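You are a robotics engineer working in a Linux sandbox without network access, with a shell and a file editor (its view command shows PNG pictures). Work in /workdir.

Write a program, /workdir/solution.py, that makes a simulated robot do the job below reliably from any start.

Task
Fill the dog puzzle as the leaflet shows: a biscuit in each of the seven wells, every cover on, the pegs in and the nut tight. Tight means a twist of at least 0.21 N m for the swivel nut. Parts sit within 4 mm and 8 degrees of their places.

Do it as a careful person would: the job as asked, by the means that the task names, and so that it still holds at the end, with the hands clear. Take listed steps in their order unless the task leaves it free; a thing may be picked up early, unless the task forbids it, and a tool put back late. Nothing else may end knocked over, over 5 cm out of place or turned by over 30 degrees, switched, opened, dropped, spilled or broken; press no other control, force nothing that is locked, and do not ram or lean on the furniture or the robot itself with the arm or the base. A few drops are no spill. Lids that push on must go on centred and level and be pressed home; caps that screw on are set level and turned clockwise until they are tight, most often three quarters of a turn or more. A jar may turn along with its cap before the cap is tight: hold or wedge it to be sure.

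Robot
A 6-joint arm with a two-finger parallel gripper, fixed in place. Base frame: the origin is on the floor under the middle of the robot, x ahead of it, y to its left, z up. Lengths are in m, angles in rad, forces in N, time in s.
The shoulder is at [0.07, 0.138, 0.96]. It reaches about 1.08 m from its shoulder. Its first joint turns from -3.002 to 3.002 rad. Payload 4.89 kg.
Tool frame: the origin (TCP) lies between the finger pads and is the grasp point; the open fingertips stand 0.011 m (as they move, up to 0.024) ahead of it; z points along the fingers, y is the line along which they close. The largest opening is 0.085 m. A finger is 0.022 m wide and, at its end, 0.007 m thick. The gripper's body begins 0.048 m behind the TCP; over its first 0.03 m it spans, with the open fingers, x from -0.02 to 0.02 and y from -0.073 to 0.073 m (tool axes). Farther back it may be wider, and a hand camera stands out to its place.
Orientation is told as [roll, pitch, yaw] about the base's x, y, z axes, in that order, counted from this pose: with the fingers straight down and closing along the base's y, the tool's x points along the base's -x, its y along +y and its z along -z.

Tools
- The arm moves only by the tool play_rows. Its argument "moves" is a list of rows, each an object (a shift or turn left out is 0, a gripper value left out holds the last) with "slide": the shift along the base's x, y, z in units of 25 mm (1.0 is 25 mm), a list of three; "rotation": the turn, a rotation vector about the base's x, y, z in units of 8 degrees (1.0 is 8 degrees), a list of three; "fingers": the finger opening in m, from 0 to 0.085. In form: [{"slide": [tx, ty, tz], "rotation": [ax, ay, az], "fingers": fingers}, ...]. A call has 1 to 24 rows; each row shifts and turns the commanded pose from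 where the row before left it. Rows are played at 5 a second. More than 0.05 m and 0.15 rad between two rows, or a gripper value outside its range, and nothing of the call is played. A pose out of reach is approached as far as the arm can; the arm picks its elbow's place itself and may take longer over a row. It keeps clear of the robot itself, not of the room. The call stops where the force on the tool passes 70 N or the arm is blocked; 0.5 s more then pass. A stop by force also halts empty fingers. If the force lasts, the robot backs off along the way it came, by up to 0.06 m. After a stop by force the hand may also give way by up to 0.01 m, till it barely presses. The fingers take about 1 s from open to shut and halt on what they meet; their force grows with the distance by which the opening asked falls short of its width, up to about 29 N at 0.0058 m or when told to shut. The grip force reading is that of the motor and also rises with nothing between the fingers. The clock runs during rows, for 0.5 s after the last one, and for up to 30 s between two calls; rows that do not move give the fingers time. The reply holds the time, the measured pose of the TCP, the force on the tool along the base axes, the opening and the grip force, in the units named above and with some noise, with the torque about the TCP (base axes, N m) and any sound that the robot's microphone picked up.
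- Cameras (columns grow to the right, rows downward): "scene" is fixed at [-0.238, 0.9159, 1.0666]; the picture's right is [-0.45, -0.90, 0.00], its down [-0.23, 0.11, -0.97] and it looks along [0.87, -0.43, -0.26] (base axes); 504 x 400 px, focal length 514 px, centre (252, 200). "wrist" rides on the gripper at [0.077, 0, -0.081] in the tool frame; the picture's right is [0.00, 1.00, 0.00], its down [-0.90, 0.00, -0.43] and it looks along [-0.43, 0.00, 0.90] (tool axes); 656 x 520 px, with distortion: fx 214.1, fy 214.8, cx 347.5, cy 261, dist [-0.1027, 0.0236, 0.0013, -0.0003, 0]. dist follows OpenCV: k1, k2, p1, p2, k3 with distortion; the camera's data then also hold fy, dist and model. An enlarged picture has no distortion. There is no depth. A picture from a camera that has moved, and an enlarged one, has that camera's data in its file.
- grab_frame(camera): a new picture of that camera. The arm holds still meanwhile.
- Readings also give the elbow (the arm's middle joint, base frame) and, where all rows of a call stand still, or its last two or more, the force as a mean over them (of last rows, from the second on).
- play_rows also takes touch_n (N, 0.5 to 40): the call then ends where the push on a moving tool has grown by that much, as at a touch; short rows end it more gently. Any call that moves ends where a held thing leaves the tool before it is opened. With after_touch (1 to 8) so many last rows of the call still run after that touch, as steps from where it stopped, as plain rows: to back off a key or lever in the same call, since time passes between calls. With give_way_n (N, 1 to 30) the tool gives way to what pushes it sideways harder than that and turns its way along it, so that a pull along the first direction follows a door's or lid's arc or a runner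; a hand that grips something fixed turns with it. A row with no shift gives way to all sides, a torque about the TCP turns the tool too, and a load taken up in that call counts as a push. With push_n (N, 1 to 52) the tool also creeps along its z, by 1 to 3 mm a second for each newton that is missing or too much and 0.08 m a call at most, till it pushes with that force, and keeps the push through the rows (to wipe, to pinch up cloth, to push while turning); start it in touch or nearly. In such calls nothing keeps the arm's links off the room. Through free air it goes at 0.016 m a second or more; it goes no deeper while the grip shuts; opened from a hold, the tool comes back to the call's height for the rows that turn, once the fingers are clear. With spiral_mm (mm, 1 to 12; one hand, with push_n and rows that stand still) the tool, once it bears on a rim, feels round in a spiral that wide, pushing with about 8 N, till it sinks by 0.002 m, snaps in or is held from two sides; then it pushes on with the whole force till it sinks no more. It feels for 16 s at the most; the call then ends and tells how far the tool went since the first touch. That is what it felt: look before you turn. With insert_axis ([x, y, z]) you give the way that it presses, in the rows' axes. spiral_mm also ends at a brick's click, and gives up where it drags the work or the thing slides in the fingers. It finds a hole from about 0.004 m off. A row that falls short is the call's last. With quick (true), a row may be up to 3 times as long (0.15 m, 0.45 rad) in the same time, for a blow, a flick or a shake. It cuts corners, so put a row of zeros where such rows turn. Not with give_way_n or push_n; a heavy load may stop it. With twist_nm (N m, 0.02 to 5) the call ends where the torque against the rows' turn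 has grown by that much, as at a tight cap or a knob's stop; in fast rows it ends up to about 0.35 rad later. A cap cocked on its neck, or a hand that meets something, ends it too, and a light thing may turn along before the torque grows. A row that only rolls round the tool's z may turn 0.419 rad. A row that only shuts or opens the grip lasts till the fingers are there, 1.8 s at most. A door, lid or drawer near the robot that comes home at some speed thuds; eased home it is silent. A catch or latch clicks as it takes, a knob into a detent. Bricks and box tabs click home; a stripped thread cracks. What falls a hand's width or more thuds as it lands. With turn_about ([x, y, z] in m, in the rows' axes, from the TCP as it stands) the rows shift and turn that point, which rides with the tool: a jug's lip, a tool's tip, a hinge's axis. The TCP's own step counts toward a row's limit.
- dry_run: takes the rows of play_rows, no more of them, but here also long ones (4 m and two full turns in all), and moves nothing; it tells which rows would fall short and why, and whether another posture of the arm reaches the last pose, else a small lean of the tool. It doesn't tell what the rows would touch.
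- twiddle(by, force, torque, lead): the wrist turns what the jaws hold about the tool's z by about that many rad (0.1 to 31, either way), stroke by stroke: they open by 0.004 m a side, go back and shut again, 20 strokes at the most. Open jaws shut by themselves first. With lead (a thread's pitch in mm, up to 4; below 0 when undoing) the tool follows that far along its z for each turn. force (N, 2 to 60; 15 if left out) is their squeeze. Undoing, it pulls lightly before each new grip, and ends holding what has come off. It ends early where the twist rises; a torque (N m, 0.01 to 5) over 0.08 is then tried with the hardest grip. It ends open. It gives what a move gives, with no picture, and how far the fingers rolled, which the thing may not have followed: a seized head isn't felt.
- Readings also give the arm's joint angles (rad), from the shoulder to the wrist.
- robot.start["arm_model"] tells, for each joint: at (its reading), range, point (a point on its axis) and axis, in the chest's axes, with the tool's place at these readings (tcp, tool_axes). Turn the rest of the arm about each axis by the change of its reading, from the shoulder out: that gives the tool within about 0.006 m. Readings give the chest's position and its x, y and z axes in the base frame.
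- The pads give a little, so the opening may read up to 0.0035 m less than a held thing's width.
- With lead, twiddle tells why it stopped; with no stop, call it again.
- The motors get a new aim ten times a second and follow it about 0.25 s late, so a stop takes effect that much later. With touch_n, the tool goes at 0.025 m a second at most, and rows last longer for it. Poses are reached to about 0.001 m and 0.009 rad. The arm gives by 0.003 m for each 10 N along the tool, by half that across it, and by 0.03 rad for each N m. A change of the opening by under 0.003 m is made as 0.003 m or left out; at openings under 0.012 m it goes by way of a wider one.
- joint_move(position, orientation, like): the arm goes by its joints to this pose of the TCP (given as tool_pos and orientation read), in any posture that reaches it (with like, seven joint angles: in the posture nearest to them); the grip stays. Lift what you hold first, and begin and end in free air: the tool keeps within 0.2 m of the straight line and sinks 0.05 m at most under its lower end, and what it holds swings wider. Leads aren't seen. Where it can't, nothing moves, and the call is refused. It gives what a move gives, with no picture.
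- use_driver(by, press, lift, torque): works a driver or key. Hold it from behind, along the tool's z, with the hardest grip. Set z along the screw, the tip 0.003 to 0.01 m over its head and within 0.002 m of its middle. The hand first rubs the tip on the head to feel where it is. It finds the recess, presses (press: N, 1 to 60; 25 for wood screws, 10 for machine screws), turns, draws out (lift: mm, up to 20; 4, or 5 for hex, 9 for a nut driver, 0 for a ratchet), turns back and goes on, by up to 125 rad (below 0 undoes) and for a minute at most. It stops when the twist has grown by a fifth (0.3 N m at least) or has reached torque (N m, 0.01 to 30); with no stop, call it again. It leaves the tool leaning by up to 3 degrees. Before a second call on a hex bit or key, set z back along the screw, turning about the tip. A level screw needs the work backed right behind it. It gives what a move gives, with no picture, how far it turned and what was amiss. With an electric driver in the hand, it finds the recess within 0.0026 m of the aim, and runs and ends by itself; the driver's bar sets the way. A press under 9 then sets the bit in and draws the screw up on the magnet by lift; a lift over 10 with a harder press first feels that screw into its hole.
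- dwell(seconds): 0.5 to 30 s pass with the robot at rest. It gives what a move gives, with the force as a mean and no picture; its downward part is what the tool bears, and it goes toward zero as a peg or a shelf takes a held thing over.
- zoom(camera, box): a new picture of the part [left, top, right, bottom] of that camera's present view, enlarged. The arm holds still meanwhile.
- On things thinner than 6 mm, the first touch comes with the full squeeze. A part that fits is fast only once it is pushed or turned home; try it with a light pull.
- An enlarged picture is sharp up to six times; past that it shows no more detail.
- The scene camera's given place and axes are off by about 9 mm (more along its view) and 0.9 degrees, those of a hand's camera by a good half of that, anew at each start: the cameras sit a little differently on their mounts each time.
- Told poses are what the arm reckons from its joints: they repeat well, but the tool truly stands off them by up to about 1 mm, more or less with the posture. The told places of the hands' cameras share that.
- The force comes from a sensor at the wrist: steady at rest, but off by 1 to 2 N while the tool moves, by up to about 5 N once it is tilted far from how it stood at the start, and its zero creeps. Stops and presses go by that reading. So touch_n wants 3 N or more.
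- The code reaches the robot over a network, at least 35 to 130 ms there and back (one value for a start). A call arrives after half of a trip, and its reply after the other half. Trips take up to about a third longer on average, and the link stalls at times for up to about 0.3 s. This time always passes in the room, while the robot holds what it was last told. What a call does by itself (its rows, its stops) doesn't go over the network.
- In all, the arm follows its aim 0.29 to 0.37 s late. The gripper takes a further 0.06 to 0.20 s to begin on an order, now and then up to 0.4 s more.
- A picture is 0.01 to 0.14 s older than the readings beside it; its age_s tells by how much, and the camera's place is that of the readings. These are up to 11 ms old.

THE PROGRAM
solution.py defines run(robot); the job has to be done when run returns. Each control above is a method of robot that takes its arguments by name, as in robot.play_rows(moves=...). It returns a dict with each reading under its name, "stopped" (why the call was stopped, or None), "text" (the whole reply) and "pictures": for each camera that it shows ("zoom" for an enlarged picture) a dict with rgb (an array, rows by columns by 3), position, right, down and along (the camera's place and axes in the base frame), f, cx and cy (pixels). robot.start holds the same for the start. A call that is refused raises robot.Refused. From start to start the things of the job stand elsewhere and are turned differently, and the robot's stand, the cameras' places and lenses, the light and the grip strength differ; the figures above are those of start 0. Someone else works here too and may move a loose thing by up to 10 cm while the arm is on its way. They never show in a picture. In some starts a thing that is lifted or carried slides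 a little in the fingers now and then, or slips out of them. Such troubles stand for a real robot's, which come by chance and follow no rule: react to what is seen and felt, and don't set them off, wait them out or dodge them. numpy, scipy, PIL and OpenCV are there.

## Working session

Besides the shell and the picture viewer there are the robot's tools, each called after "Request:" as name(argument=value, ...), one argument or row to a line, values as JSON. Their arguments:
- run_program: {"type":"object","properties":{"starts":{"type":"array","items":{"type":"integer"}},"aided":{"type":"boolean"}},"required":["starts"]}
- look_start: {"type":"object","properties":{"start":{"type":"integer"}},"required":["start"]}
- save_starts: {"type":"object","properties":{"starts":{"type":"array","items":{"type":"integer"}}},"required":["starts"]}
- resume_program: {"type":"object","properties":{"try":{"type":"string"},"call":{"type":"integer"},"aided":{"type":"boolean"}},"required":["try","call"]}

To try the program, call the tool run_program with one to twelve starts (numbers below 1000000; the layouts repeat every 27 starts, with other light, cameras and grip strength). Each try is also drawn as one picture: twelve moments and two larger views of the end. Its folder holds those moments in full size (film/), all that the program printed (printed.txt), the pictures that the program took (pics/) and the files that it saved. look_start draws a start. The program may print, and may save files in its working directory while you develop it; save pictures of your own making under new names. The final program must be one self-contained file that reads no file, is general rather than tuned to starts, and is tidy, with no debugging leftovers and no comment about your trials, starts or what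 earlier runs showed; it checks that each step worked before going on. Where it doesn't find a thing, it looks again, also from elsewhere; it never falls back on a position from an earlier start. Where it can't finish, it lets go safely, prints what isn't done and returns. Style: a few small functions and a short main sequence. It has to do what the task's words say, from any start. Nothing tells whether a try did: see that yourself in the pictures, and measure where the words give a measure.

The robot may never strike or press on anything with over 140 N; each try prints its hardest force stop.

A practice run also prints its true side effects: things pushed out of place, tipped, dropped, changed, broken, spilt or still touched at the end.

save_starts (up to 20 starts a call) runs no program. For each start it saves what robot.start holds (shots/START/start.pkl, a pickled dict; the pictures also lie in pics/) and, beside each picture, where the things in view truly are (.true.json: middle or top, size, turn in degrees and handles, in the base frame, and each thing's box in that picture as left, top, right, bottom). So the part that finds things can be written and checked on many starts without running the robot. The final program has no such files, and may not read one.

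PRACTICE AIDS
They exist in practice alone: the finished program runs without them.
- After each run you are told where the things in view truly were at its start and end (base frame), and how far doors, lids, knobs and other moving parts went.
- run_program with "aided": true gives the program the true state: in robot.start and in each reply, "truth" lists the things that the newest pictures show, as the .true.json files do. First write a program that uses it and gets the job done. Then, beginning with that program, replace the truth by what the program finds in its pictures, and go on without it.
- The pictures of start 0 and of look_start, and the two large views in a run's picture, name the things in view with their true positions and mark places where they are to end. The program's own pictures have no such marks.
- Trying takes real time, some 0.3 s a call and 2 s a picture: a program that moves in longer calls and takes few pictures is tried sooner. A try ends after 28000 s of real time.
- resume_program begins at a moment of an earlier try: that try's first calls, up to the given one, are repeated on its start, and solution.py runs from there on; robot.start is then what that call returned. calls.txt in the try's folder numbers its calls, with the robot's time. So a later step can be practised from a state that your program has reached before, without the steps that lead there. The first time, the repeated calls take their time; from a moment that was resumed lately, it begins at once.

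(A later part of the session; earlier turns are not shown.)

```bash
cd /workdir; cat src/3_vision.py src/4_spot.py
```

```text
# ---------------------------------------------------------------- pictures

def camera_frame(picture):
    frame = np.eye(4)
    axes = np.column_stack([picture["right"], picture["down"], picture["along"]])
    frame[:3, :3] = Rotation.from_matrix(axes).as_matrix()
    frame[:3, 3] = picture["position"]
    return frame


def white_balance(rgb):
    """Channel gains that make the dull parts of a picture grey."""
    pixels = rgb.reshape(-1, 3)[::7].astype(np.float32) + 1
    pixels = pixels[(pixels.min(1) > 50) & (pixels.max(1) < 230)]
    shares = pixels / pixels.mean(1, keepdims=True)
    dull = np.abs(shares - np.median(shares, 0)).max(1) < 0.06
    return (1 / np.median(shares[dull], 0)).astype(np.float32)


class View:
    """An undistorted picture, its camera, and what the gripper hides in it."""

    def __init__(self, picture, gains, fix=np.eye(4), hand=None, opening=0.0):
        self.told = camera_frame(picture)
        self.camera = self.told @ fix
        self.f = picture["f"]
        self.centre = np.array([picture["cx"], picture["cy"]]) - 0.5
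        self.hand = hand
        rgb = cv2.GaussianBlur(picture["rgb"].astype(np.float32), (0, 0), 0.8) * gains
        self.log = np.log(rgb + 8)
        self.hue, self.saturation, self.value = cv2.split(cv2.cvtColor(rgb, cv2.COLOR_RGB2HSV))
        self.hidden = np.zeros(rgb.shape[:2], bool)
        if hand is not None:
            self.hidden = self.cover(hand, gripper_solids(opening))

    def project(self, points, camera=None):
        camera = self.camera if camera is None else camera
        local = (np.asarray(points) - camera[:3, 3]) @ camera[:3, :3]
        return local[..., :2] / np.maximum(local[..., 2:], 0.004) * self.f + self.centre

    def ground(self, pixels, z):
        """Where the rays through these pixels meet the level z."""
        flat = (np.asarray(pixels, float) - self.centre) / self.f
        rays = np.concatenate([flat, np.ones_like(flat[..., :1])], -1) @ self.camera[:3, :3].T
        origin = self.camera[:3, 3]
        return origin + rays * (z - origin[2]) / np.minimum(rays[..., 2:], -0.02)

    def scale(self, point):
        """Pixels to the metre at a point."""
        return self.f / max((point - self.camera[:3, 3]) @ self.camera[:3, 2], 0.02)

    def cover(self, frame, solids):
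        """The pixels that convex solids cover."""
        mask = np.zeros(self.hue.shape, np.uint8)
        for solid in solids:
            pixels = np.clip(self.project(carry(frame, solid)), -2e4, 2e4)
            hull = cv2.convexHull(np.round(pixels * 8).astype(np.int32))
            cv2.fillConvexPoly(mask, hull, 1, shift=3)
        return mask > 0

    def behind(self, things):
        """The same picture with the pixels hidden that these (frame, solids) cover."""
        other = copy(self)
        for frame, solids in things:
            other.hidden = other.hidden | grown(self.cover(frame, solids))
        return other

    def sample(self, plane, pixels, outside=np.nan):
        where = [pixels[..., 1], pixels[..., 0]]
        return map_coordinates(plane.astype(np.float32), where, order=1, cval=outside)

    def coloured(self, colour):
        """The pixels of a colour, given as (hue, spread of the hue, least saturation)."""
        hue, spread, saturation = colour
        near = np.abs(wrap(self.hue - hue, 360)) < spread
        return near & (self.saturation > saturation) & (self.value > 18) & ~self.hidden


def disc(radius):
    return cv2.getStructuringElement(cv2.MORPH_ELLIPSE, (2 * radius + 1,) * 2)


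def grown(mask):
    return cv2.dilate(mask.view(np.uint8), disc(2)) > 0


def filled(mask):
    mask = mask.astype(np.uint8)
    contours, _ = cv2.findContours(mask, cv2.RETR_EXTERNAL, cv2.CHAIN_APPROX_SIMPLE)
    return cv2.drawContours(mask, contours, -1, 1, cv2.FILLED) > 0


def blobs(mask, least=12):
    """The pixels (column, row) of each connected patch of a mask."""
    count, labels, stats, _ = cv2.connectedComponentsWithStats(mask.astype(np.uint8))
    for label in range(1, count):
        left, top, width, height, area = stats[label]
        if area >= least:
            rows, columns = np.nonzero(labels[top:top + height, left:left + width] == label)
            yield np.c_[columns + left, rows + top]


# ---------------------------------------------------------------- fitting shapes to edges

def trace(view, frame, corners, spacing):
    """Points along a closed line, and the picture's directions across it toward the outside."""
    pixels = view.project(carry(frame, corners))
    sides = np.roll(pixels, -1, 0) - pixels
    lengths = np.linalg.norm(sides, axis=1) + 1e-9
    ends = np.cumsum(lengths)
    along = np.arange(spacing / 2, ends[-1], max(spacing, ends[-1] / 400))
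    side = np.searchsorted(ends, along)
    rest = ((ends[side] - along) / lengths[side])[:, None]
    points = corners[side] * rest + np.roll(corners, -1, 0)[side] * (1 - rest)
    sense = np.sign(cv2.contourArea(pixels.astype(np.float32), oriented=True))
    return points, sense * np.c_[sides[side, 1], -sides[side, 0]] / lengths[side, None]


def outline(view, frame, solids, spacing):
    """Points and outward directions of the outline that convex solids have together."""
    hulls = [solid[cv2.convexHull(view.project(carry(frame, solid)).astype(np.float32),
                                  returnPoints=False)[:, 0]] for solid in solids]
    points, normals = map(np.vstack, zip(*(trace(view, frame, hull, spacing) for hull in hulls)))
    beyond = view.project(carry(frame, points)) + 2.5 * normals
    free = view.sample(view.cover(frame, solids), beyond, 0) < 0.01
    return points[free], normals[free]


def seek(view, frame, points, normals, plane, radius):
    """Where `plane` falls most steeply along each normal; unseen points are left out."""
    steps = np.arange(-radius - 1, radius + 1.1, 0.5)
    pixels = view.project(carry(frame, points))
    lines = pixels[:, None] + normals[:, None] * steps[None, :, None]
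    seen = view.sample(view.hidden, lines, 1).max(1, initial=0) < 0.5
    fall = -2 * np.gradient(view.sample(plane, lines[seen]), axis=1)
    best = (fall / (1 + (steps / (2 * radius)) ** 2))[:, 1:-1].argmax(1) + 1
    before, peak, after = (fall[np.arange(len(best)), best + k] for k in (-1, 0, 1))
    between = np.clip(0.5 * (before - after) / np.minimum(before - 2 * peak + after, -1e-6), -1, 1)
    found = pixels[seen] + normals[seen] * (steps[best] + 0.5 * between)[:, None]
    return points[seen], normals[seen], found, peak > 0.022


def match(view, frame, shape, radius):
    """Pairs points of a shape's outline and hole rims with edges within `radius` (m) of them."""
    scale = view.scale(frame[:3, 3])
    reach, spacing = max(radius * scale, 2.0), np.clip(1.5 * MM * scale, 2.0, 7.0)
    contrast = view.log @ np.float32(shape.contrast)
    pairs = [seek(view, frame, *outline(view, frame, shape.solids, spacing), contrast, reach)]
    if shape.rims:
        rims = [trace(view, frame, rim, spacing / 2) for rim in shape.rims]
        points, normals = map(np.vstack, zip(*rims))
        pairs.append(seek(view, frame, points, -normals, view.log.mean(2), reach))
    return tuple(np.concatenate(column) for column in zip(*pairs))


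def misfit(view, frame, pairs, camera=None):
    """Signed pixel distances between the shape and the edges paired with it."""
    points, normals, found, clear = pairs
    return ((view.project(carry(frame, points), camera) - found) * normals).sum(1)[clear]


def fit(views, shape, frame, doubt, radii):
    """The pose near `frame` that suits the pictures, and the share of the shape's edges found.

    `doubt` tells how far each of the six coordinates may be off, `radii` how far from the shape
    its edges are sought in each round. Blur widens or narrows outlines; that is fitted too.
    """
    scales = [view.scale(frame[:3, 3]) for view in views]
    scale = np.mean(scales)
    doubt, step = np.r_[doubt, 0.03 * MM + 0.1 / scale], np.zeros(7)

    def errors(trial):
        return np.concatenate([misfit(view, nudged(frame, trial), pair) / own + trial[6]
                               for view, pair, own in zip(views, pairs, scales)])

    def costs(trial):
        ratios = errors(trial) / max(radius / 5, 0.5 / scale)
        return np.r_[np.sign(ratios) * np.sqrt(np.log1p(ratios ** 2)), 1.5 * trial / doubt]

    for radius in np.multiply(radii, MM):
        pairs = [match(view, nudged(frame, step), shape, radius) for view in views]
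        clear = np.concatenate([pair[3] for pair in pairs])
        if clear.sum() < 12:
            return frame, 0.0
        step = least_squares(costs, step, x_scale=doubt, max_nfev=12).x
    return nudged(frame, step), (np.abs(errors(step)) < max(0.35 * MM, 1 / scale)).sum() / len(clear)


# ---------------------------------------------------------------- finding the board

def wooden_slabs(view, z):
    """Rough poses of the wide wooden patches at level z, the largest in the picture first."""
    line = np.arange(-1.2, 1.2, CELL)
    floor = np.stack([*np.meshgrid(line, line), np.full((len(line),) * 2, z)], -1)
    wood = (view.sample(view.coloured(WOOD), view.project(floor), 0) > 0.5).astype(np.uint8)
    wood = cv2.morphologyEx(cv2.morphologyEx(wood, cv2.MORPH_CLOSE, disc(2)), cv2.MORPH_OPEN, disc(10))
    slabs = []
    for cells in blobs(wood, 0.025 / CELL ** 2):
        middle, sides, angle = cv2.minAreaRect(line[cells].astype(np.float32))
        frame = pose(*middle, z, (angle + 90 * (sides[0] < sides[1])) * DEG)
        slabs.append((len(cells) * view.scale(frame[:3, 3]) ** 3, frame))
    return [frame for _, frame in sorted(slabs, key=lambda slab: -slab[0])]


def find_board(view, z):
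    """The board's pose from a picture that shows it from above, or None."""
    doubt = [20 * MM, 20 * MM, 10 * MM, 0.3 * DEG, 0.3 * DEG, 5 * DEG]
    for rough in wooden_slabs(view, z):
        frame, share = best(fit([view], BOARD, rough @ pose(yaw=turn), doubt, (20, 12, 6, 3, 2)) for turn in (0, np.pi))
        if share > 0.6:
            return level(frame)
    return None


def level(frame):
    return pose(*frame[:3, 3], yaw_of(frame))


def calibrate(views, board):
    """The error of the hand camera's told place, the board's pose, and the share of edges found."""
    def unpack(values):
        return nudged(np.eye(4), values[:6]), board @ pose(*values[6:])

    values = np.zeros(10)
    doubt = np.r_[[6 * MM] * 3, [0.6 * DEG] * 3, [20 * MM] * 3, 3 * DEG]
    for radius in np.array([10, 6, 3, 1.5, 1.2]) * MM:
        fix, frame = unpack(values)
        for view in views:
            view.camera = view.told @ fix
        pairs = [match(view, frame, BOARD, radius) for view in views]

        def errors(trial):
            fix, frame = unpack(trial)
            return np.concatenate([misfit(view, frame, pair, view.told @ fix) / view.scale(frame[:3, 3])
                                   for view, pair in zip(views, pairs)])

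        values = least_squares(lambda trial: np.r_[errors(trial) / (radius / 4), trial / doubt],
                               values, x_scale=doubt, loss="cauchy").x
    share = (np.abs(errors(values)) < 0.8 * MM).sum() / max(sum(len(pair[3]) for pair in pairs), 1)
    return *unpack(values), share



# ---------------------------------------------------------------- finding the leaflet and the parts

def find_leaflet(view, board):
    """The pose of the leaflet's lower edge, a long step from grey to white behind the board, or None."""
    table = board[2, 3] - BOARD_THICKNESS
    away = np.arctan2(*(board[:2, 3] - view.camera[:2, 3] / 2)[::-1])
    white = np.where(view.hidden, np.nan, view.log.min(2))
    depths, widths = np.arange(0.08, 0.45, CELL), np.arange(-0.5, 0.5, CELL)
    floor = np.stack([*np.meshgrid(depths, widths, indexing="ij"), np.zeros((len(depths), len(widths)))], -1)
    best, found = 0.55, None
    for turn in np.arange(-50, 50, 1.0) * DEG:
        frame = pose(*board[:2, 3], table, away + turn)
        plan = view.sample(white, view.project(carry(frame, floor)))
        steps = np.clip(np.nan_to_num(plan[3:] - plan[:-3]) / 0.2, 0, 1).astype(np.float32)
        shares = cv2.blur(steps, (int(np.ptp(LEAFLET[:, 1]) / CELL), 1), borderType=cv2.BORDER_CONSTANT)
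        row, column = np.unravel_index(shares.argmax(), shares.shape)
        if shares[row, column] > best:
            best, found = shares[row, column], frame @ pose(depths[row + 1], widths[column])
    return found


def painted(view, kind):
    """Masks of the pixels that have the colour of a kind of part, from lenient to strict."""
    if kind.colour is None:
        shrink = 8 / (view.f * 0.035 / max(view.camera[2, 3] - TABLE_GUESS, 0.1))
        small = cv2.resize(view.value.clip(0, 255).astype(np.uint8), None, fx=shrink, fy=shrink)
        around = cv2.resize(cv2.medianBlur(small, 25), view.value.shape[::-1])
        masks = [(view.value < share * around) & (view.saturation < 0.4) & ~view.hidden
                 for share in (0.8, 0.68, 0.56)]
    else:
        masks = [view.coloured(np.add(kind.colour, (0, 0, more))) for more in (0, 0.08, 0.16)]
    return [cv2.morphologyEx(mask.view(np.uint8), cv2.MORPH_OPEN, disc(1)) > 0 for mask in masks]


def overlap(view, kind, frame, patch):
    """How well a part in this pose covers a patch of pixels (0 to 1), and the middle of what it covers."""
    cover = view.cover(frame, kind.solids) & ~view.hidden
    moments = cv2.moments(cover.view(np.uint8), True)
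    shared = cover[patch[:, 1], patch[:, 0]].sum()
    middle = np.array([moments["m10"], moments["m01"]]) / moments["m00"] if moments["m00"] else patch.mean(0)
    return shared / (moments["m00"] + len(patch) - shared), middle


def attitudes(kind, tilts, step=15 * DEG):
    """Turns of a part about its foot: upright, or tilted every way by the given degrees."""
    spins = np.arange(0, max(min(kind.period, np.pi), DEG), 2 * step)
    for tilt in tilts:
        for yaw in np.arange(0, 2 * np.pi if tilt % 180 else max(kind.period, DEG), step):
            for spin in spins if tilt % 180 else [0]:
                yield pose(yaw=yaw, pitch=tilt * DEG) @ pose(yaw=spin)


def lay_over(view, kind, patch, attitude, z):
    """The pose in which a part, resting on level z, best covers a patch, and how well it does."""
    frame = raised(attitude, z - carry(attitude, np.vstack(kind.solids))[:, 2].min())
    centre = carry(frame, kind.centre)
    target = view.ground(patch.mean(0), centre[2])
    frame = pose(*(target - centre)) @ frame
    frame = pose(*(target - view.ground(overlap(view, kind, frame, patch)[1], centre[2]))) @ frame
    return frame, overlap(view, kind, frame, patch)[0]


def triangulate(views, pixels):
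    """The point nearest to the rays through one pixel of each picture."""
    origins = [view.camera[:3, 3] for view in views]
    rays = [view.ground(pixel, 0) - origin for view, pixel, origin in zip(views, pixels, origins)]
    across = [np.eye(3) - np.outer(ray, ray) / (ray @ ray) for ray in rays]
    return np.linalg.solve(sum(across), sum(matrix @ origin for matrix, origin in zip(across, origins)))


def find_pose(views, kind, patches):
    """The pose of a part that may lie any way, from its patches in pictures from several sides."""
    def score(frame):
        return np.mean([overlap(view, kind, frame, patch)[0] for view, patch in zip(views, patches)])

    def centred(frame):
        middles = [overlap(view, kind, frame, patch)[1] for view, patch in zip(views, patches)]
        return pose(*(centre - triangulate(views, middles))) @ frame

    centre = triangulate(views, [patch.mean(0) for patch in patches])
    tilts = {BONE: (0, 15), BISCUIT: (0, 25, 55, 90), NUT: (0, 25, 55, 90)}.get(kind, (0, 25, 55, 90, 123, 180))
    frames = [pose(*(centre - carry(turn, kind.centre))) @ turn for turn in attitudes(kind, tilts, 20 * DEG)]
    frames = sorted(map(centred, sorted(frames, key=score)[-24:]), key=score)[-5:]
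    if kind is BONE:
        frames += [frame @ pose(yaw=np.pi) for frame in frames]
    return best(measure(views, kind, frame, 2 * FREE, (5, 3, 2, 1, 0.8)) for frame in frames)


STANDING = np.array([4 * MM, 4 * MM, 0.02 * MM, 0.01 * DEG, 0.01 * DEG, 6 * DEG])
FREE = np.array([4 * MM, 4 * MM, 2 * MM, 8 * DEG, 8 * DEG, 6 * DEG])


def measure(views, kind, frame, doubt=STANDING, radii=(4, 2, 1, 0.8)):
    """A part's exact pose, and the share of its outline that was found there."""
    return fit(views, kind, frame, doubt * [1, 1, 1, 1, 1, 1 if kind.period else 1e-3], radii)
```

```bash
cd /workdir; cat src/5_arm.py src/6_scene.py src/7_plan.py
```

```text
# ---------------------------------------------------------------- the arm and its camera

class Arm:
    """Moves, grips and pictures; every move starts from the pose last measured."""

    def __init__(self, robot):
        self.robot = robot
        self.note(robot.start)
        self.lens = robot.start["pictures"]["wrist"]
        self.mount = inverse(self.hand) @ camera_frame(self.lens)
        self.gains = white_balance(self.lens["rgb"])
        self.fix = np.eye(4)
        model = robot.start["arm_model"]
        points, axes = np.array(model["point"]), np.array(model["axis"])
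        self.base = points[0] + robot.start["chest position"]
        self.links = sum(np.linalg.norm(np.cross(points[b] - points[a], axes[1])) for a, b in ((1, 3), (3, 4)))
        self.sideways = (points[5] - points[0]) @ axes[1]
        self.wrist = abs((points[6] - points[5]) @ axes[5])
        self.length = abs((model["tcp"] - points[5]) @ axes[6])
        self.roll_limit = model["range"][6][1] - 8 * DEG

    def note(self, reply):
        roll, pitch, yaw = reply["orientation"]
        self.hand = pose(*reply["tool_pos"], yaw, pitch, roll)
        self.opening = reply["gripper_width"]
        self.force = np.array(reply["contact_force"])
        self.squeeze = reply["grip_force"]
        self.clock = reply["clock"]  #dev
        if self.clock > CAP: raise Failure("dev cap")  #dev
        return reply

    def bearing(self, point):
        """The first joint's angle that brings the wrist to a point."""
        x, y = point[:2] - self.base[:2]
        return np.arctan2(y, x) - np.arcsin(min(self.sideways / np.hypot(x, y), 1))

    def roll(self, hand):
        """How far the hand is turned from looking straight away from the robot."""
        return wrap(yaw_of(hand) - self.bearing(hand[:3, 3] + self.length * hand[:3, 2]))

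    def slack(self, hand):
        """How much farther the arm could stretch at this pose."""
        wrist = hand[:3, 3] + self.length * hand[:3, 2]
        bearing = self.bearing(wrist)
        normal = np.array([-np.sin(bearing), np.cos(bearing), 0])
        outward = np.cross(normal, hand[:3, 2])
        joint = wrist - self.wrist * outward / np.linalg.norm(outward) - self.sideways * normal
        return self.links - np.linalg.norm(joint - self.base)

    def reaches(self, hand, spare=8 * MM):
        return self.slack(hand) > spare and abs(self.roll(hand)) < self.roll_limit

    def path(self, start, goal, stride):
        """Poses from start to goal, turning the way that the last joint allows."""
        def lean(hand):
            return Rotation.from_matrix((pose(yaw=-yaw_of(hand)) @ hand)[:3, :3]).as_rotvec()

        turn = wrap(yaw_of(goal) - yaw_of(start))
        turn += 2 * np.pi * np.round((self.roll(goal) - self.roll(start) - turn) / (2 * np.pi))
        shift, first, tilt = goal[:3, 3] - start[:3, 3], lean(start), lean(goal) - lean(start)
        count = int(max(np.linalg.norm(shift) / stride, np.hypot(turn, np.linalg.norm(tilt)) / 0.13)) + 1
        return [nudged(pose(*(start[:3, 3] + part * shift), yaw_of(start) + part * turn),
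                       np.r_[0, 0, 0, first + part * tilt]) for part in np.arange(1, count + 1) / count]

    def play(self, rows, **options):
        """Plays rows in as many calls as they need; tells why they stopped early, if they did."""
        for first in range(0, len(rows), 24):
            reply = self.note(self.robot.play_rows(moves=rows[first:first + 24], **options))
            if reply["stopped"]:
                return reply["stopped"]
        return None

    def move(self, *goals, fingers=None, stride=0.035, **options):
        poses = [self.hand]
        for goal in goals:
            poses += self.path(poses[-1], goal, stride)
        rows = [{"slide": ((b[:3, 3] - a[:3, 3]) / 0.025).tolist(),
                 "rotation": (Rotation.from_matrix(b[:3, :3] @ a[:3, :3].T).as_rotvec() / (8 * DEG)).tolist()}
                for a, b in zip(poses, poses[1:])]
        if fingers is not None:
            rows[-1]["fingers"] = float(fingers)
        return self.play(rows, **options)

    def shift(self, vector, **options):
        return self.move(pose(*vector) @ self.hand, **options)

    def grip(self, opening):
        self.play([{"fingers": float(np.clip(opening, 0, 0.085))}])

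    def press(self, force, **options):
        """Pushes straight down."""
        return self.play([{}] * 6, push_n=force, insert_axis=[0, 0, -1], **options)

    def picture(self, point, span):
        """A picture from the hand that shows `span` to each side of a point."""
        height, width = self.lens["rgb"].shape[:2]
        local = carry(inverse(self.hand @ self.mount @ self.fix), point)
        flat = local[:2] / max(local[2], 0.02)
        k1, k2 = self.lens["dist"][:2]
        square = min(flat @ flat, 3.0)
        middle = flat * (1 + k1 * square + k2 * square ** 2) * self.lens["f"]
        half = np.clip(span * self.lens["f"] / max(local[2], 0.02), height / 12, height / 2)
        half = np.array([half * width / height, half])
        middle = np.clip(middle + [self.lens["cx"], self.lens["cy"]], half, [width, height] - half)
        box = [int(round(edge)) for edge in np.r_[middle - half, middle + half]]
        picture = self.robot.zoom(camera="wrist", box=box)["pictures"]["zoom"]
        self.hand = camera_frame(picture) @ inverse(self.mount)
        self.count = getattr(self, 'count', -1) + 1  #dev
        return picture

    def balance(self, point):
        """Sets the white balance on the table round a point."""
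        self.gains = white_balance(self.picture(point, 0.22)["rgb"])

    def look(self, point, span):
        return View(self.picture(point, span), self.gains, self.fix, self.hand, self.opening)

    def viewpoint(self, point, distance, turn=0.0, slant=10 * DEG, ahead=20 * DEG):
        """A pose within reach from which the camera sees a point, `slant` off the vertical and
        `ahead` off the fingers' direction."""
        yaw = self.bearing(point) + turn
        for extra in np.arange(0, 50, 2.5) * DEG:
            heading = pose(*point, yaw, -(slant + extra))
            hand = pose(yaw=yaw, pitch=min(ahead - slant - extra, 15 * DEG))
            hand[:3, 3] = carry(heading, [0, 0, distance]) - hand[:3, :3] @ self.mount[:3, 3]
            if self.reaches(hand, 15 * MM):
                break
        return hand



# ---------------------------------------------------------------- what stands where

@dataclass(eq=False)
class Part:
    kind: Kind
    frame: np.ndarray
    score: float = 1.0      # how well it matched the picture

    @property
    def middle(self):
        return carry(self.frame, self.kind.centre)

    @property
    def body(self):
        return self.frame, self.kind.solids


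def roof(frame, solid):
    """Points over the footprint of a convex solid, at the height of its top."""
    corners = carry(frame, solid)
    hull = cv2.convexHull(corners[:, :2].astype(np.float32))[:, 0].astype(float)
    rim = np.vstack([np.linspace(a, b, int(np.linalg.norm(b - a) / CELL) + 1, endpoint=False)
                     for a, b in zip(hull, np.roll(hull, -1, 0))])
    rings = np.linspace(0, 1, int(min(cv2.minAreaRect(hull.astype(np.float32))[1]) / 0.012) + 2)
    points = (rim.mean(0) + rings[:, None, None] * (rim - rim.mean(0))).reshape(-1, 2)
    return np.c_[points, np.full(len(points), corners[:, 2].max())]


class Scene:
    """The board, the leaflet and the parts as they were last seen."""

    def __init__(self, board, leaflet):
        self.board, self.leaflet = board, leaflet
        self.loose = []
        self.done = []          # slots that have been filled
        self.stray = None       # the kind of part that may have fallen over or lie on the board
        self.vacated = []       # points of the table from which parts were taken
        self.doubted = []       # points at which a close look found no part that could be taken
        self.bumps = []         # points at which the fingers met something unseen

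    @property
    def table(self):
        return self.board[2, 3] - BOARD_THICKNESS

    def on_board(self, point):
        return np.all(np.abs(carry(inverse(self.board), point)[:2]) < np.array([160, 100]) * MM)

    def of_kind(self, kind):
        return [part for part in self.loose if part.kind is kind]

    def covers(self):
        """The parts that have been put on top of the board."""
        return [Part(slot.kind, self.board @ slot.place) for slot in self.done if slot.kind is not BISCUIT]

    def leaflet_points(self):
        points = grid((0, 146), (-225, 225), 0, step=6)
        return carry(self.leaflet, points + np.outer(points[:, 0], UP) * 270 / 146 - [10 * MM, 0, 0])

    def obstacles(self, without=None):
        """Points on top of all that the gripper has to keep clear of."""
        parts = [part for part in self.loose if part is not without and part.score > 0.6] + self.covers()
        return np.vstack([self.leaflet_points(), carry(self.board, grid((-160, 160), (-100, 100), 0, step=7))]
                         + [roof(self.board, solid) for solid in FITTINGS] + self.bumps
                         + [roof(part.frame, solid) for part in parts for solid in part.kind.solids])

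    def explained(self, view, kind):
        """The pixels where the colour of a kind of part has some other reason."""
        things = [(self.leaflet, [LEAFLET])] + [part.body for part in self.covers() if part.kind is kind]
        if kind in (BONE, STAND, BISCUIT, NUT):
            wells = [ring(radius + 1, 0, sides, x, y) for x, y, radius, sides in WELLS + PEG_HOLES]
            things.append((self.board, BOARD.solids if kind is not self.stray else wells * (kind is not BONE)))
        if kind in (STAND, BISCUIT):
            things += [part.body for part in self.loose + self.covers()
                       if part.kind in (STAND, BONE) and part.kind is not kind and part.score > 0.6]
        return view.behind(things).hidden

    def spot(self, view, kind, mask):
        """The parts of one kind that a mask of their colour shows."""
        fallen = kind is self.stray and kind not in (BONE, BISCUIT)
        for patch in blobs(mask, 30):
            aloft = self.on_board(view.ground(patch.mean(0), self.board[2, 3] + kind.centre[2]))
            z = self.board[2, 3] if aloft else self.table + (kind is BISCUIT) * TRAY_FLOOR
            middle = view.ground(patch.mean(0), z + kind.centre[2])
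            size = len(patch) / view.cover(pose(*middle[:2], z), kind.solids).sum().clip(1)
            if 0.3 < size < 2.8 and np.linalg.norm(middle - self.board[:3, 3]) < 0.75:
                frame, score = best(lay_over(view, kind, patch, turn, z) for turn in attitudes(kind, [0]))
                if fallen and score < 0.8:
                    frame, score = best([(frame, score)] + [lay_over(view, kind, patch, turn, z) for turn in
                                                            attitudes(kind, [90, 123], 30 * DEG)])
                if score > (0.35 if fallen and kind is not NUT else 0.65 if aloft else 0.5):
                    yield Part(kind, frame, score)

    def update(self, view):
        """Brings the list of loose parts up to date with a picture."""
        def same(one, other):
            return np.linalg.norm((one.middle - other.middle)[:2]) < max(1.5 * one.kind.radius, 20 * MM)

        for kind in KINDS:
            masks, explained, found = painted(view, kind), self.explained(view, kind), []
            for part in sorted((part for mask in masks for part in self.spot(view, kind, filled(mask & ~explained))),
                               key=lambda part: -part.score):
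                if not any(same(part, other) for other in found):
                    found.append(part)
            for part in self.of_kind(kind):
                in_sight = view.sample(view.hidden, view.project(part.middle[None]), 1)[0] < 0.5
                shown = (masks[0] & ~explained)[view.cover(*part.body) & ~view.hidden]
                if any(same(part, new) for new in found) or (in_sight and shown.sum() < 0.25 * len(shown)):
                    self.loose.remove(part)
            self.loose += found


# ---------------------------------------------------------------- choosing grips and ways

OPEN_BY = 14 * MM       # how much wider than a part the fingers come down on it
LET_GO_BY = 6 * MM
CARRY = 76 * MM         # height over the table that clears all but the leaflet
TURNS = np.arange(-180, 180, 15) * DEG


def clearance(hand, opening, points):
    """How far the gripper keeps from the points; room underneath it counts four times."""
    local = carry(inverse(hand), points[np.abs(points[:, :2] - hand[:2, 3]).max(1) < 0.19])
    boxes = gripper_boxes(opening)
    gaps = np.maximum(boxes[:, 0, None] - local, 0)
    gaps[..., :2] += np.maximum(local[:, :2] - boxes[:, 1, None, :2], 0)
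    return np.sqrt((gaps ** 2 @ [1, 1, 16]).min(initial=1))


def lowest(hand, opening):
    """The height of the gripper's lowest corner."""
    boxes = gripper_boxes(opening)
    return (np.minimum(boxes[:, 0] * hand[2, :3], boxes[:, 1] * hand[2, :3]).sum(1)).min() + hand[2, 3]


class Judge:
    """Tells what speaks against a pose of the hand: 0 is perfect, and infinite will not do."""

    def __init__(self, arm, scene, without=None):
        self.arm, self.table, self.points = arm, scene.table, scene.obstacles(without)
        self.known = {}

    def __call__(self, hand, opening):
        key = (np.round(hand, 4) + 0.0).tobytes(), opening
            self.known[key] = self.weigh(hand, opening)

    def weigh(self, hand, opening):
        arm = self.arm
        if tilt_of(hand) > 57 * DEG or lowest(hand, opening) < self.table + 1.5 * MM:
            return np.inf
        if not (arm.reaches(hand) and arm.reaches(raised(hand, CARRY), 4 * MM)):
            return np.inf
        room = clearance(hand, opening, self.points)
        if room < 1.5 * MM:
            return np.inf
        return (max(40 * MM / room - 4, 0) + max(0.06 / arm.slack(hand) - 2, 0)
                + 0.8 * abs(arm.roll(hand)) + 3 * tilt_of(hand))


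def standing_grips(kind, leans):
    """(cost, pose of the hand in the part's frame) for grips from above."""
    for lean in np.multiply(leans, DEG):
        pivot = kind.tips + 5 * MM + max(11 * MM * abs(np.sin(lean)) - 1.5 * MM, 0)
        for turn in (0, np.pi) if kind is BONE else TURNS:
            for aside in (0, 5 * MM, -5 * MM):
                yield (abs(lean) / DEG * 0.4 + abs(aside) / MM * 2,
                       pose(z=pivot, yaw=turn) @ pose(aside, pitch=lean) @ pose(z=fingertips(kind.width) - 5 * MM))


def lying_grips(slants):
    """The same for a fallen peg, whose x axis points down; the hand is `slants` off the peg's axis."""
    for slant in np.multiply(slants, DEG):
        for turn in (0, np.pi):
            for lift in np.arange(0, 6.1, 1.5) * MM:
                yield (lift / MM * 0.5, pose(-lift, 0, 28 * MM, pitch=-slant)
                       @ pose(z=fingertips(PEG.width) - 5 * MM, yaw=turn))


def turns_of(kind):
    """The turns about its axis after which a part looks the same."""
    return [pose(yaw=turn) for turn in (np.arange(0, 2 * np.pi - DEG, kind.period) if kind.period else TURNS)]


def plan(judge, part, grips, targets):
    """The best pose of the hand for taking a part and the target to carry it to, or None.

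    Grips and targets come with their costs.
    """
    width, least, choice = part.kind.width, 60.0, None
    for grip_cost, grip in sorted(grips, key=lambda item: item[0]):
        if grip_cost >= least:
            break
        take_cost = grip_cost + judge(part.frame @ grip, width + OPEN_BY)
        for target_cost, target in targets:
            if take_cost + target_cost < least:
                cost = take_cost + target_cost + judge(target @ grip, width + LET_GO_BY)
                if cost < least:
                    least, choice = cost, (part.frame @ grip, target)
    return choice


def slot_targets(scene, slot):
    """The poses in which a part may be let go at its slot; a biscuit may fall a little farther."""
    heights = (0, 2, 4, 6) if slot.kind is BISCUIT else (0,)
    return [(height * 0.7, scene.board @ raised(slot.entry, height * MM) @ turn)
            for height in heights for turn in turns_of(slot.kind)]


def free_spots(judge, scene, radius):
    """Level places well within reach where a part can be put down for a while."""
    spots = [carry(scene.board, [38 * MM, 8 * MM, 0])] + scene.vacated
    for spot in spots:
        higher = judge.points[judge.points[:, 2] > spot[2] + 3 * MM]
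        straight = pose(*(spot + 0.05 * UP), judge.arm.bearing(spot))
        if np.linalg.norm(higher[:, :2] - spot[:2], axis=1).min() > radius + 6 * MM and judge.arm.reaches(straight, 0.04):
            yield spot


def rest_targets(judge, scene, kind):
    return [(0, pose(*spot, turn)) for spot in free_spots(judge, scene, kind.radius) for turn in TURNS]


def lying_targets(judge, scene):
    """Poses for a fallen peg, across the arm's reach, from which it can be stood up."""
    return [(5 * scene.on_board(spot), pose(*(spot + 9 * MM * UP), judge.arm.bearing(spot) + turn * DEG, 90 * DEG)
             @ pose(z=-25 * MM)) for spot in free_spots(judge, scene, 0.04) for turn in (90, -90)]


def way(arm, scene, goal, z):
    """Poses that lead up to the level z, past the leaflet and on to the goal."""
    def inward(hand, distance):
        toward = arm.base[:2] - hand[:2, 3]
        return pose(*(toward * distance / np.linalg.norm(toward))) @ hand

    start, end = (raised(hand, max(z - hand[2, 3], 0)) for hand in (arm.hand, goal))
    points = scene.leaflet_points()
    options = []
    for detour in (0, 0.05, 0.1, 0.2):
        stops = [start] + ([inward(start, detour), inward(end, detour)] if detour else []) + [end]
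        poses = [hand for a, b in zip(stops, stops[1:]) for hand in arm.path(a, b, 0.02)]
        room = min(clearance(hand, 0.05, points) for hand in poses)
        options.append((stops, (min(arm.slack(hand) for hand in poses) > 2 * MM, min(room, 15 * MM) - detour / 100)))
    return best(options)[0] + [goal]
```

```bash
cd /workdir; cat src/8_job.py src/9_main.py
```

```text
# ---------------------------------------------------------------- looking round

def locate_board(arm):
    """Finds the board and calibrates the hand camera on it."""
    z = TABLE_GUESS + BOARD_THICKNESS
    picture = arm.robot.start["pictures"]["scene"]
    hints = [slab[:3, 3] for slab in wooden_slabs(View(picture, white_balance(picture["rgb"])), z)[:2]]
    hints += [carry(pose(*arm.base[:2], z, bearing * DEG), [0.65, 0, 0]) for bearing in (0, 40, -40, 80, -80)]
    for hint in hints:
        arm.move(arm.viewpoint(hint, 0.38, slant=8 * DEG), fingers=0.085)
        arm.balance(hint)
        first = arm.look(hint, 0.24)
        board = find_board(first, z)
        if board is None:
            continue
        views = [first]
        for turn, slant, aside in ((0, 42, 0), (-75, 32, 0), (0, 8, 0.11), (0, 8, -0.11), (75, 32, 0)):
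            arm.move(arm.viewpoint(board[:3, 3], 0.27, turn * DEG, slant * DEG) @ pose(y=aside))
            views.append(arm.look(board[:3, 3], 0.19))
        fix, board, share = calibrate(views, board)
        say("cal", fix[:3, 3] / MM, board[:3, 3], yaw_of(board) / DEG, share)  #dev
        if share > 0.5:
            arm.fix = fix
            return board
    raise Failure("the board was not found")


def sweep(arm, board, bearings, slant=26 * DEG):
    """Yields pictures of the table, near and far, at bearings counted from the board's."""
    middle = np.arctan2(*(board[:2, 3] - arm.base[:2])[::-1])
    for bearing in bearings:
        line = pose(*arm.base[:2], board[2, 3] - BOARD_THICKNESS, middle + bearing * DEG)
        hand = arm.viewpoint(carry(line, [0.74, 0, 0]), 0.48, slant=slant, ahead=11 * DEG)
        arm.move(raised(arm.hand, max(hand[2, 3] - arm.hand[2, 3] - 0.1, 0)), hand, fingers=0.02)
        yield arm.look(carry(line, [0.62, 0, 0]), 0.24)
        yield arm.look(carry(line, [0.84, 0, 0]), 0.28)


def survey(arm):
    board = locate_board(arm)
    views = list(sweep(arm, board, (32, 0, -32)))
    leaflet = find_leaflet(views[3], board)
    if leaflet is None:
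        raise Failure("the leaflet was not found")
    scene = Scene(board, leaflet)
    for view in views:
        scene.update(view)
    return scene


# ---------------------------------------------------------------- handling parts

class Handler:
    """Takes parts, carries them and sets them down, and keeps the scene up to date."""

    def __init__(self, arm, scene):
        self.arm, self.scene = arm, scene
        self.held = None        # the part in the hand, with its pose in the hand frame

    # ---- moving

    def hover(self, hand):
        """The pose above `hand` at which the gripper and its load clear everything."""
        foot = lowest(hand, 0.03)
        if self.held:
            foot = min(foot, carry(hand @ self.held.frame, np.vstack(self.held.kind.solids))[:, 2].min())
        return raised(hand, self.scene.table + CARRY - foot)

    def travel(self, goal, fingers=None):
        z = max(self.hover(hand)[2, 3] for hand in (self.arm.hand, goal))
        stopped = self.arm.move(*way(self.arm, self.scene, goal, z), fingers=fingers)
        self.check_hold(stopped)
        if stopped:
            raise Setback(f"the arm was stopped ({stopped})")

    def settle(self, goal, within):
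        """Goes to a pose and works off the joints' dead band."""
        for _ in range(5):
            self.check_hold(self.arm.move(goal))
            if apart(self.arm.hand, goal) < within:
                break

    def descend(self, z):
        """Goes straight down to the level z, or until the hand feels something; tells how far it fell short."""
        self.check_hold(self.arm.move(raised(self.arm.hand, z - self.arm.hand[2, 3]), touch_n=4, stride=0.004))
        return self.arm.hand[2, 3] - z

    def come_down(self, hand, opening):
        """Brings the empty hand to a pose from above, and notes what it meets on the way."""
        self.travel(self.hover(hand), opening)
        self.settle(self.hover(hand), 0.8 * MM)
        if self.descend(hand[2, 3]) > 3 * MM and self.descend(hand[2, 3]) > 3 * MM:
            corners = block((-8, 8), np.array([-1, 1]) * (opening / 2 / MM + 5), [-fingertips(opening) / MM])
            self.scene.bumps.append(carry(self.arm.hand, corners))
            raise Setback("the fingers met something on their way down")

    def press(self, force):
        """Pushes down until the hand sinks no more."""
        for _ in range(4):
            before = self.arm.hand[2, 3]
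            self.check_hold(self.arm.press(force))
            if self.arm.force[2] > 0.6 * force and before - self.arm.hand[2, 3] < 1 * MM:
                break

    def push(self, start, end, force, part=None):
        """Moves the shut fingertips from one point to another so that their front ends at the second."""
        judge, shift = Judge(self.arm, self.scene, part), end - start
        along = np.arctan2(shift[1], shift[0])
        options = []
        for quarter in range(4):
            for lean in np.array([0, -8, 8, -16, 16, -24, 24]) * DEG:
                hand = pose(*start, along + quarter * np.pi / 2, lean) @ pose(z=fingertips(0))
                hand = pose(*(-12 * MM * shift / np.linalg.norm(shift))) @ raised(hand, start[2] - lowest(hand, 0))
                options.append((hand, -max(judge(pose(*(share * shift)) @ hand, 0) for share in (0, 0.5, 1))))
        hand, merit = best(options)
        if not np.isfinite(merit):
            raise Setback("there is no room to push")
        self.come_down(hand, 0)
        self.arm.shift(shift, touch_n=force, stride=0.004)
        say("  pushed", (self.arm.hand - hand)[:3, 3] @ shift / np.linalg.norm(shift) / MM - np.linalg.norm(shift) / MM, self.arm.force, tilt_of(hand) / DEG)  #dev
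        self.arm.move(pose(*(-3 * MM * shift / np.linalg.norm(shift))) @ self.arm.hand)
        self.arm.move(self.hover(self.arm.hand))

    # ---- holding

    def holding(self, kind):
        return abs(self.arm.opening - kind.width) < 3.5 * MM and self.arm.squeeze > 1.5

    def check_hold(self, stopped):
        if self.held and stopped:
            if "force on the tool changed" not in stopped: say("  STOP", stopped)  #dev
            self.arm.play([{}])
        if self.held and not self.holding(self.held.kind):
            say("  LOST", self.arm.hand[:3, 3], self.arm.opening / MM, self.arm.squeeze)  #dev
            kind, self.held = self.held.kind, None
            raise Dropped(kind, self.arm.hand[:3, 3].copy())

    def release(self):
        kind, self.held = self.held.kind, None
        self.arm.grip(kind.width + LET_GO_BY)
        self.arm.move(self.hover(self.arm.hand))

    # ---- finding

    def view_from_above(self, point, distance, span, turn=0.0, slant=10 * DEG, opening=0.06):
        hand = self.arm.viewpoint(point, distance, turn, slant)
        self.travel(raised(hand, max(self.hover(hand)[2, 3] - hand[2, 3], 0)), opening)
        return self.arm.look(point, span)

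    def search(self, kind, point):
        """Looks for a part that has fallen near a point, and if need be all over the table."""
        scene = self.scene
        scene.stray = kind
        wanted = sum(slot.kind is kind and slot not in scene.done for slot in SLOTS)
        views = chain((self.view_from_above(np.r_[point[:2], scene.table], 0.3, 0.17, turn * DEG) for turn in (0, 60, -60)),
                      sweep(self.arm, scene.board, (0, -32, 32, -55, 55)))
        for view in views:
            scene.update(view)
            say("  search", [(round(p.score, 2), np.round(p.middle, 3).tolist()) for p in scene.of_kind(kind)])  #dev
            if sum(part.score > 0.7 for part in scene.of_kind(kind)) >= wanted:
                break

    def choose(self, kind):
        """The part of a kind to take next: a sure one, near the board."""
        def merit(part):
            doubts = sum(np.linalg.norm(point - part.middle) < 25 * MM for point in self.scene.doubted)
            return min(part.score, 0.7) - 0.1 * apart(part.frame, self.scene.board) - 0.2 * doubts

        if max(map(merit, self.scene.of_kind(kind)), default=0) < 0.35:
            self.search(kind, self.scene.board[:3, 3])
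        if not self.scene.of_kind(kind):
            raise Setback(f"no {kind.name} was found")
        return max(self.scene.of_kind(kind), key=merit)

    def inspect(self, part):
        """Looks for a part from where the hand is and measures it; tells whether it stands as usual."""
        scene, kind = self.scene, part.kind
        for span in (kind.radius + 0.07, 0.2):
            view = self.arm.look(part.middle, span)
            scene.update(view)
            near = [other for other in scene.of_kind(kind) if apart(other.frame, part.frame) < span]
            if near:
                break
        else:
            scene.doubted.append(part.middle)
            raise Setback(f"the {kind.name} is not where it was")
        part = min(near, key=lambda other: apart(other.frame, part.frame) - 0.1 * other.score)
        views = [view.behind(other.body for other in scene.loose if other is not part and other.score > 0.8)]
        turns = (0, np.pi) if kind is BONE else (0,)
        frame, share = best(measure(views, kind, part.frame @ pose(yaw=turn)) for turn in turns)
        say("  seen", frame[:3, 3], yaw_of(frame) / DEG, part.score, share); dump("seen", self.arm, part)  #dev
        part.frame = frame
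        return part, share > 0.72 and tilt_of(frame) < DEG

    def examine(self, part):
        """Measures a part that may lie any way, from three sides."""
        scene, kind = self.scene, part.kind
        views, patches = [], []
        for turn in np.array([0, 65, -65]) * DEG:
            view = self.view_from_above(part.middle, 0.21, kind.radius + 0.045, turn, 25 * DEG)
            dump("examine", self.arm, part, board=scene.board)  #dev
            explained = scene.explained(view, kind)
            options = [(patch, overlap(view, kind, part.frame, patch)[0]) for mask in painted(view, kind)
                       for patch in blobs(filled(mask & ~explained), 100)]
            if options and best(options)[1] > 0.1:
                views.append(view.behind(other.body for other in scene.covers()))
                patches.append(best(options)[0])
        frame, share = find_pose(views, kind, patches) if len(views) > 1 else (None, 0)
        if share < 0.45 or frame[2, 3] < scene.table - 0.01:
            scene.doubted.append(part.middle)
            raise Setback(f"what looked like a {kind.name} does not have its shape")
        part.frame, part.score = frame, 1.0
        if not kind.period:
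            part.frame = pose(*frame[:3, 3], np.arctan2(frame[1, 2], frame[0, 2]), tilt_of(frame))
        say("  examined", part.frame[:3, 3], yaw_of(part.frame) / DEG, tilt_of(frame) / DEG, share)  #dev

    # ---- taking

    def options(self, part, slot):
        """Yields plans for a part, the most direct first: (hand, target, whether that is in the slot)."""
        scene, kind = self.scene, part.kind
        judge = Judge(self.arm, scene, part)
        if kind is PEG and tilt_of(part.frame) > 25 * DEG:
            stages = [(lying_grips(range(10, 56, 5)), rest_targets(judge, scene, kind), False),
                      (lying_grips(range(70, 111, 10)), lying_targets(judge, scene), False)]
        else:
            leans = [0] if kind is NUT else [0, -4, 4, -8, 8, -12, 12, -17, 17, -22]
            stages = [(standing_grips(kind, leans), slot_targets(scene, slot), True),
                      (standing_grips(kind, range(-35, 36, 5)), rest_targets(judge, scene, kind), False)]
        for grips, targets, direct in stages:
            choice = plan(judge, part, grips, targets)
            if choice:
                yield *choice, direct

    def approach(self, part, slot):
        """Looks closely at a part until the plan for it holds; tells the part as seen and that plan."""
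        arm = self.arm
        for _ in range(4):
            choice = next(self.options(part, slot), None) if tilt_of(part.frame) < DEG else None
            hand = choice[0] if choice else arm.viewpoint(part.middle, 0.2, slant=20 * DEG)
            if choice and apart(hand, arm.hand) < 15 * MM and abs(arm.roll(hand) - arm.roll(arm.hand)) < 35 * DEG and _:
                return part, choice
            self.travel(self.hover(hand), part.kind.width + OPEN_BY)
            part, usual = self.inspect(part)
            if not usual or not choice:
                self.examine(part)
                return part, next(self.options(part, slot), None)
        raise Setback(f"the {part.kind.name} keeps moving")

    def topple(self, part):
        """Tips a squat part that lies on its side back onto its foot."""
        corners = carry(part.frame, np.vstack(part.kind.solids))
        toward = -part.frame[:3, 2] * [1, 1, 0] if tilt_of(part.frame) < 165 * DEG else self.arm.base - part.middle
        toward = np.r_[toward[:2] / np.linalg.norm(toward[:2]), 0]
        point = np.r_[part.middle[:2], corners[:, 2].min() + 0.7 * np.ptp(corners[:, 2])]
        behind = ((corners - point) @ toward).min() - 5 * MM
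        self.push(point + behind * toward, point + 0.6 * np.ptp(corners[:, 2]) * toward, 4, part)
        self.search(part.kind, part.middle)

    def take(self, slot):
        """Picks up a part for a slot; tells where it is to go, in the board's frame, and whether that is the slot."""
        arm, scene, kind = self.arm, self.scene, slot.kind
        part, choice = self.approach(self.choose(kind), slot)
        if kind is not PEG and tilt_of(part.frame) > 60 * DEG:
            self.topple(part)
            raise Setback(f"the {kind.name} lay on its side")
        if not choice:
            scene.doubted.append(part.middle)
            raise Setback(f"the {kind.name} cannot be gripped where it lies")
        hand, target, direct = choice
        self.come_down(hand, kind.width + OPEN_BY)
        arm.grip(kind.shut)
        say("  grip", arm.opening / MM, arm.squeeze, (arm.hand - hand)[:3, 3] / MM, "roll", arm.roll(hand) / DEG, arm.roll(target @ inverse(part.frame) @ hand) / DEG, "lean", tilt_of(hand) / DEG, direct)  #dev
        if not self.holding(kind):
            arm.grip(kind.width + OPEN_BY)
            raise Setback(f"the fingers did not close on the {kind.name}")
        scene.loose.remove(part)
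        if kind is not BISCUIT and kind is not scene.stray:
            scene.vacated.append(np.r_[part.frame[:2, 3], scene.table])
        self.held = Part(kind, inverse(arm.hand) @ part.frame)
        self.held.frame[1, 3] = 0
        return inverse(scene.board) @ target, direct

    # ---- putting

    def hand_for(self, aim):
        return self.scene.board @ aim @ inverse(self.held.frame)

    def gap(self, aim):
        """How far the held part is above `aim`."""
        return self.arm.hand[2, 3] - self.hand_for(aim)[2, 3]

    def sight_part(self):
        """Measures how the part sits in the hand."""
        arm, kind = self.arm, self.held.kind
        views = [arm.look(carry(arm.hand, self.held.middle), kind.radius + 0.024)]
        expected = arm.hand @ self.held.frame
        frame, share = measure(views, kind, expected)
        slid, better = best(measure(views, kind, raised(expected, drop * MM), FREE) for drop in (0, -5))
        say("  held", *((np.r_[(inverse(arm.hand) @ f - self.held.frame)[:3, 3] / MM, Rotation.from_matrix((inverse(arm.hand) @ f @ inverse(self.held.frame))[:3, :3]).as_rotvec() / DEG, s]) for f, s in ((frame, share), (slid, better)))); dump("held", arm, Part(kind, expected))  #dev
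        if better > share + 0.12:
            frame, share = slid, better
        if share > 0.4:
            self.held.frame = inverse(arm.hand) @ frame

    def sight_board(self, point):
        """Measures the board from where the hand is, and finds it anew if it has been moved."""
        arm, scene = self.arm, self.scene
        load = [(arm.hand @ self.held.frame, self.held.kind.solids)] if self.held else []
        view = arm.look(point, 0.15).behind([part.body for part in scene.covers()] + load)
        board, share = fit([view], BOARD, scene.board, STANDING * [1, 1, 1, 1, 1, 0.2], (6, 3, 1.5, 0.8))
        say("  board", (inverse(scene.board) @ board)[:2, 3] / MM, yaw_of(inverse(scene.board) @ board) / DEG, share)  #dev
        if share > 0.5:
            scene.board = level(board)
            return True
        view = self.view_from_above(scene.board[:3, 3], 0.38, 0.3, opening=None)
        scene.board = refind_board(view, scene)
        scene.update(view)
        return False

    def line_up(self, aim):
        """Brings the held part over `aim` and measures both."""
        for _ in range(3):
            self.travel(self.hover(self.hand_for(aim)))
            self.sight_part()
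            if self.sight_board((self.scene.board @ aim)[:3, 3]):
                return
        raise Setback("the board cannot be made out")

    def put_down(self, aim):
        """Sets the held part on a free place."""
        kind = self.held.kind
        self.travel(self.hover(self.hand_for(aim)))
        self.sight_part()
        self.settle(self.hover(self.hand_for(aim)), 2 * MM)
        self.descend(self.hand_for(aim)[2, 3] - 5 * MM)
        say("  put down", (self.arm.hand - self.hand_for(aim))[:3, 3] / MM, self.arm.force)  #dev
        self.release()
        self.scene.stray = kind
        self.scene.loose.append(Part(kind, self.scene.board @ aim))

    def put_aside(self):
        """Gets rid of the held part without letting it fall."""
        judge, grip = Judge(self.arm, self.scene), inverse(self.held.frame)
        targets = [target for _, target in rest_targets(judge, self.scene, self.held.kind)]
        target = min(targets + [self.arm.hand @ self.held.frame] * (not targets),
                     key=lambda target: judge(target @ grip, self.held.kind.width + LET_GO_BY))
        self.put_down(inverse(self.scene.board) @ target)

    def seat(self, aim, rim):
        """Lowers the held part to `aim` by sight and then by feel; `rim` is where it could catch."""
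        arm, kind = self.arm, self.held.kind
        depth = max(rim - aim[2, 3], 0)
        for _ in range(3):
            self.line_up(aim)
            self.settle(raised(self.hand_for(aim), depth + 5 * MM), (1.2 if kind is BISCUIT else 0.4) * MM)
            self.descend(self.hand_for(aim)[2, 3] - (0 if kind is BISCUIT else 3 * MM))
            say("  down", (arm.hand - self.hand_for(aim))[:3, 3] / MM, arm.force)  #dev
            if kind is not BISCUIT:
                self.press(6)
                if self.gap(aim) > max(depth - 4 * MM, 2.5 * MM) and kind is not SLIDER:
                    self.check_hold(arm.press(9, spiral_mm=3))
                    say("  SPIRAL", (arm.hand - self.hand_for(aim))[:3, 3] / MM, arm.force)  #dev
                if kind not in (NUT, SLIDER) and self.gap(aim) < depth - 3 * MM:
                    self.press(14)
                say("  press", (arm.hand - self.hand_for(aim))[:3, 3] / MM, arm.force)  #dev
            if self.gap(aim) < 3 * MM:
                return
        raise Setback(f"the {kind.name} does not go in")


def refind_board(view, scene):
    """The pose of the board after a shift, or the old one if the picture shows nothing better."""
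    doubt = STANDING * [8, 8, 1, 1, 1, 1]
    starts = [scene.board] + [slab @ pose(yaw=turn) for slab in wooden_slabs(view, scene.board[2, 3])[:1]
                              for turn in (0, np.pi)]
    board, share = best(fit([view], BOARD, start, doubt, (20, 12, 6, 3, 2)) for start in starts)
    return level(board) if share > 0.45 else scene.board


# ---------------------------------------------------------------- the job

def in_place(handler, slot):
    """Whether a picture from where the hand is shows the slot's part in its place."""
    arm, scene, kind = handler.arm, handler.scene, slot.kind
    place = scene.board @ slot.place
    view = arm.look(place[:3, 3], kind.radius + 0.025)
    dump("placed", arm, Part(kind, place), board=scene.board, slot=slot.name)  #dev
    return True


def close_slider(handler, slot):
    """Pushes a slider by its knob from the end of its track up to the stop."""
    for force in (3.5, 4.5, 6):
        entry, home = ((handler.scene.board @ frame)[:3, 3] + SLIDER.tips * UP for frame in (slot.entry, slot.place))
        inward = (home - entry) / np.linalg.norm(home - entry)
        handler.push(entry - 16 * MM * inward, home - 6 * MM * inward, force)
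        if in_place(handler, slot):
            return
    raise Failure(f"{slot.name} is stuck in its track")


def tighten(handler, slot):
    """Screws the nut down until it bears the twist without turning."""
    arm, scene = handler.arm, handler.scene
    handler.held, rolled = None, 0.0
    arm.grip(NUT.width + 2 * LET_GO_BY)
    stud = (scene.board @ slot.place)[:2, 3]
    for _ in range(8):
        foot = max(slot.entry[2, 3] - rolled / (2 * np.pi) * PITCH, slot.place[2, 3])
        hand = pose(*stud, scene.board[2, 3] + foot + NUT.tips + fingertips(NUT.width), yaw_of(arm.hand))
        handler.settle(hand, 0.5 * MM)
        reply = arm.note(arm.robot.twiddle(by=31, force=20, torque=TWIST, lead=PITCH / MM))
        rolled += reply["fingers rolled"]
        say("  twiddle", reply["fingers rolled"], reply["strokes"], reply["stopped"], (arm.hand - hand)[:3, 3] / MM, arm.opening / MM)  #dev
        if "twist" in (reply["stopped"] or "") and abs(reply["fingers rolled"]) < 0.5:
            arm.move(handler.hover(arm.hand))
            return
    raise Failure("the nut does not get tight")


def fill(handler, slot):
    """One try at getting a part into a slot; it may only get as far as a better place to grip it."""
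    scene = handler.scene
    aim, direct = handler.take(slot)
    if not direct:
        handler.put_down(aim)
        return
    handler.seat(aim, slot.rim)
    if slot.kind is NUT:
        tighten(handler, slot)
    else:
        handler.release()
    if slot.kind is SLIDER:
        close_slider(handler, slot)
    elif not in_place(handler, slot):
        handler.search(slot.kind, (scene.board @ slot.place)[:3, 3])
        raise Setback(f"the {slot.kind.name} is not in its place")
    scene.done.append(slot)


def recover(handler, trouble):
    """Frees the hand and finds what was dropped."""
    if handler.held:
        try:
            handler.put_aside()
        except Dropped as dropped:
            trouble = dropped
    handler.arm.move(handler.hover(handler.arm.hand))
    if isinstance(trouble, Dropped):
        handler.search(trouble.kind, trouble.point)


def work(handler):
    scene = handler.scene
    for slot in SLOTS:
        for _ in range(10):
            say(slot.name, round(handler.arm.clock))  #dev
            try:
                fill(handler, slot)
            except Setback as trouble:
                print(f"{slot.name}: {trouble}")
                say(f"  SETBACK {trouble}")  #dev
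                recover(handler, trouble)
            if slot in scene.done:
                break
        else:
            raise Failure(f"{slot.name} could not be put in")
        if not any(scene.on_board(part.middle) or tilt_of(part.frame) > DEG for part in scene.of_kind(scene.stray)):
            scene.stray = None


def run(robot):
    arm = Arm(robot)
    try:
        handler = Handler(arm, survey(arm))
        work(handler)
        handler.view_from_above(handler.scene.board[:3, 3], 0.3, 0.18)
        print("The puzzle is filled and closed.")
    except (Failure, Setback, robot.Refused) as trouble:
        print(f"Stopped: {trouble}")
```

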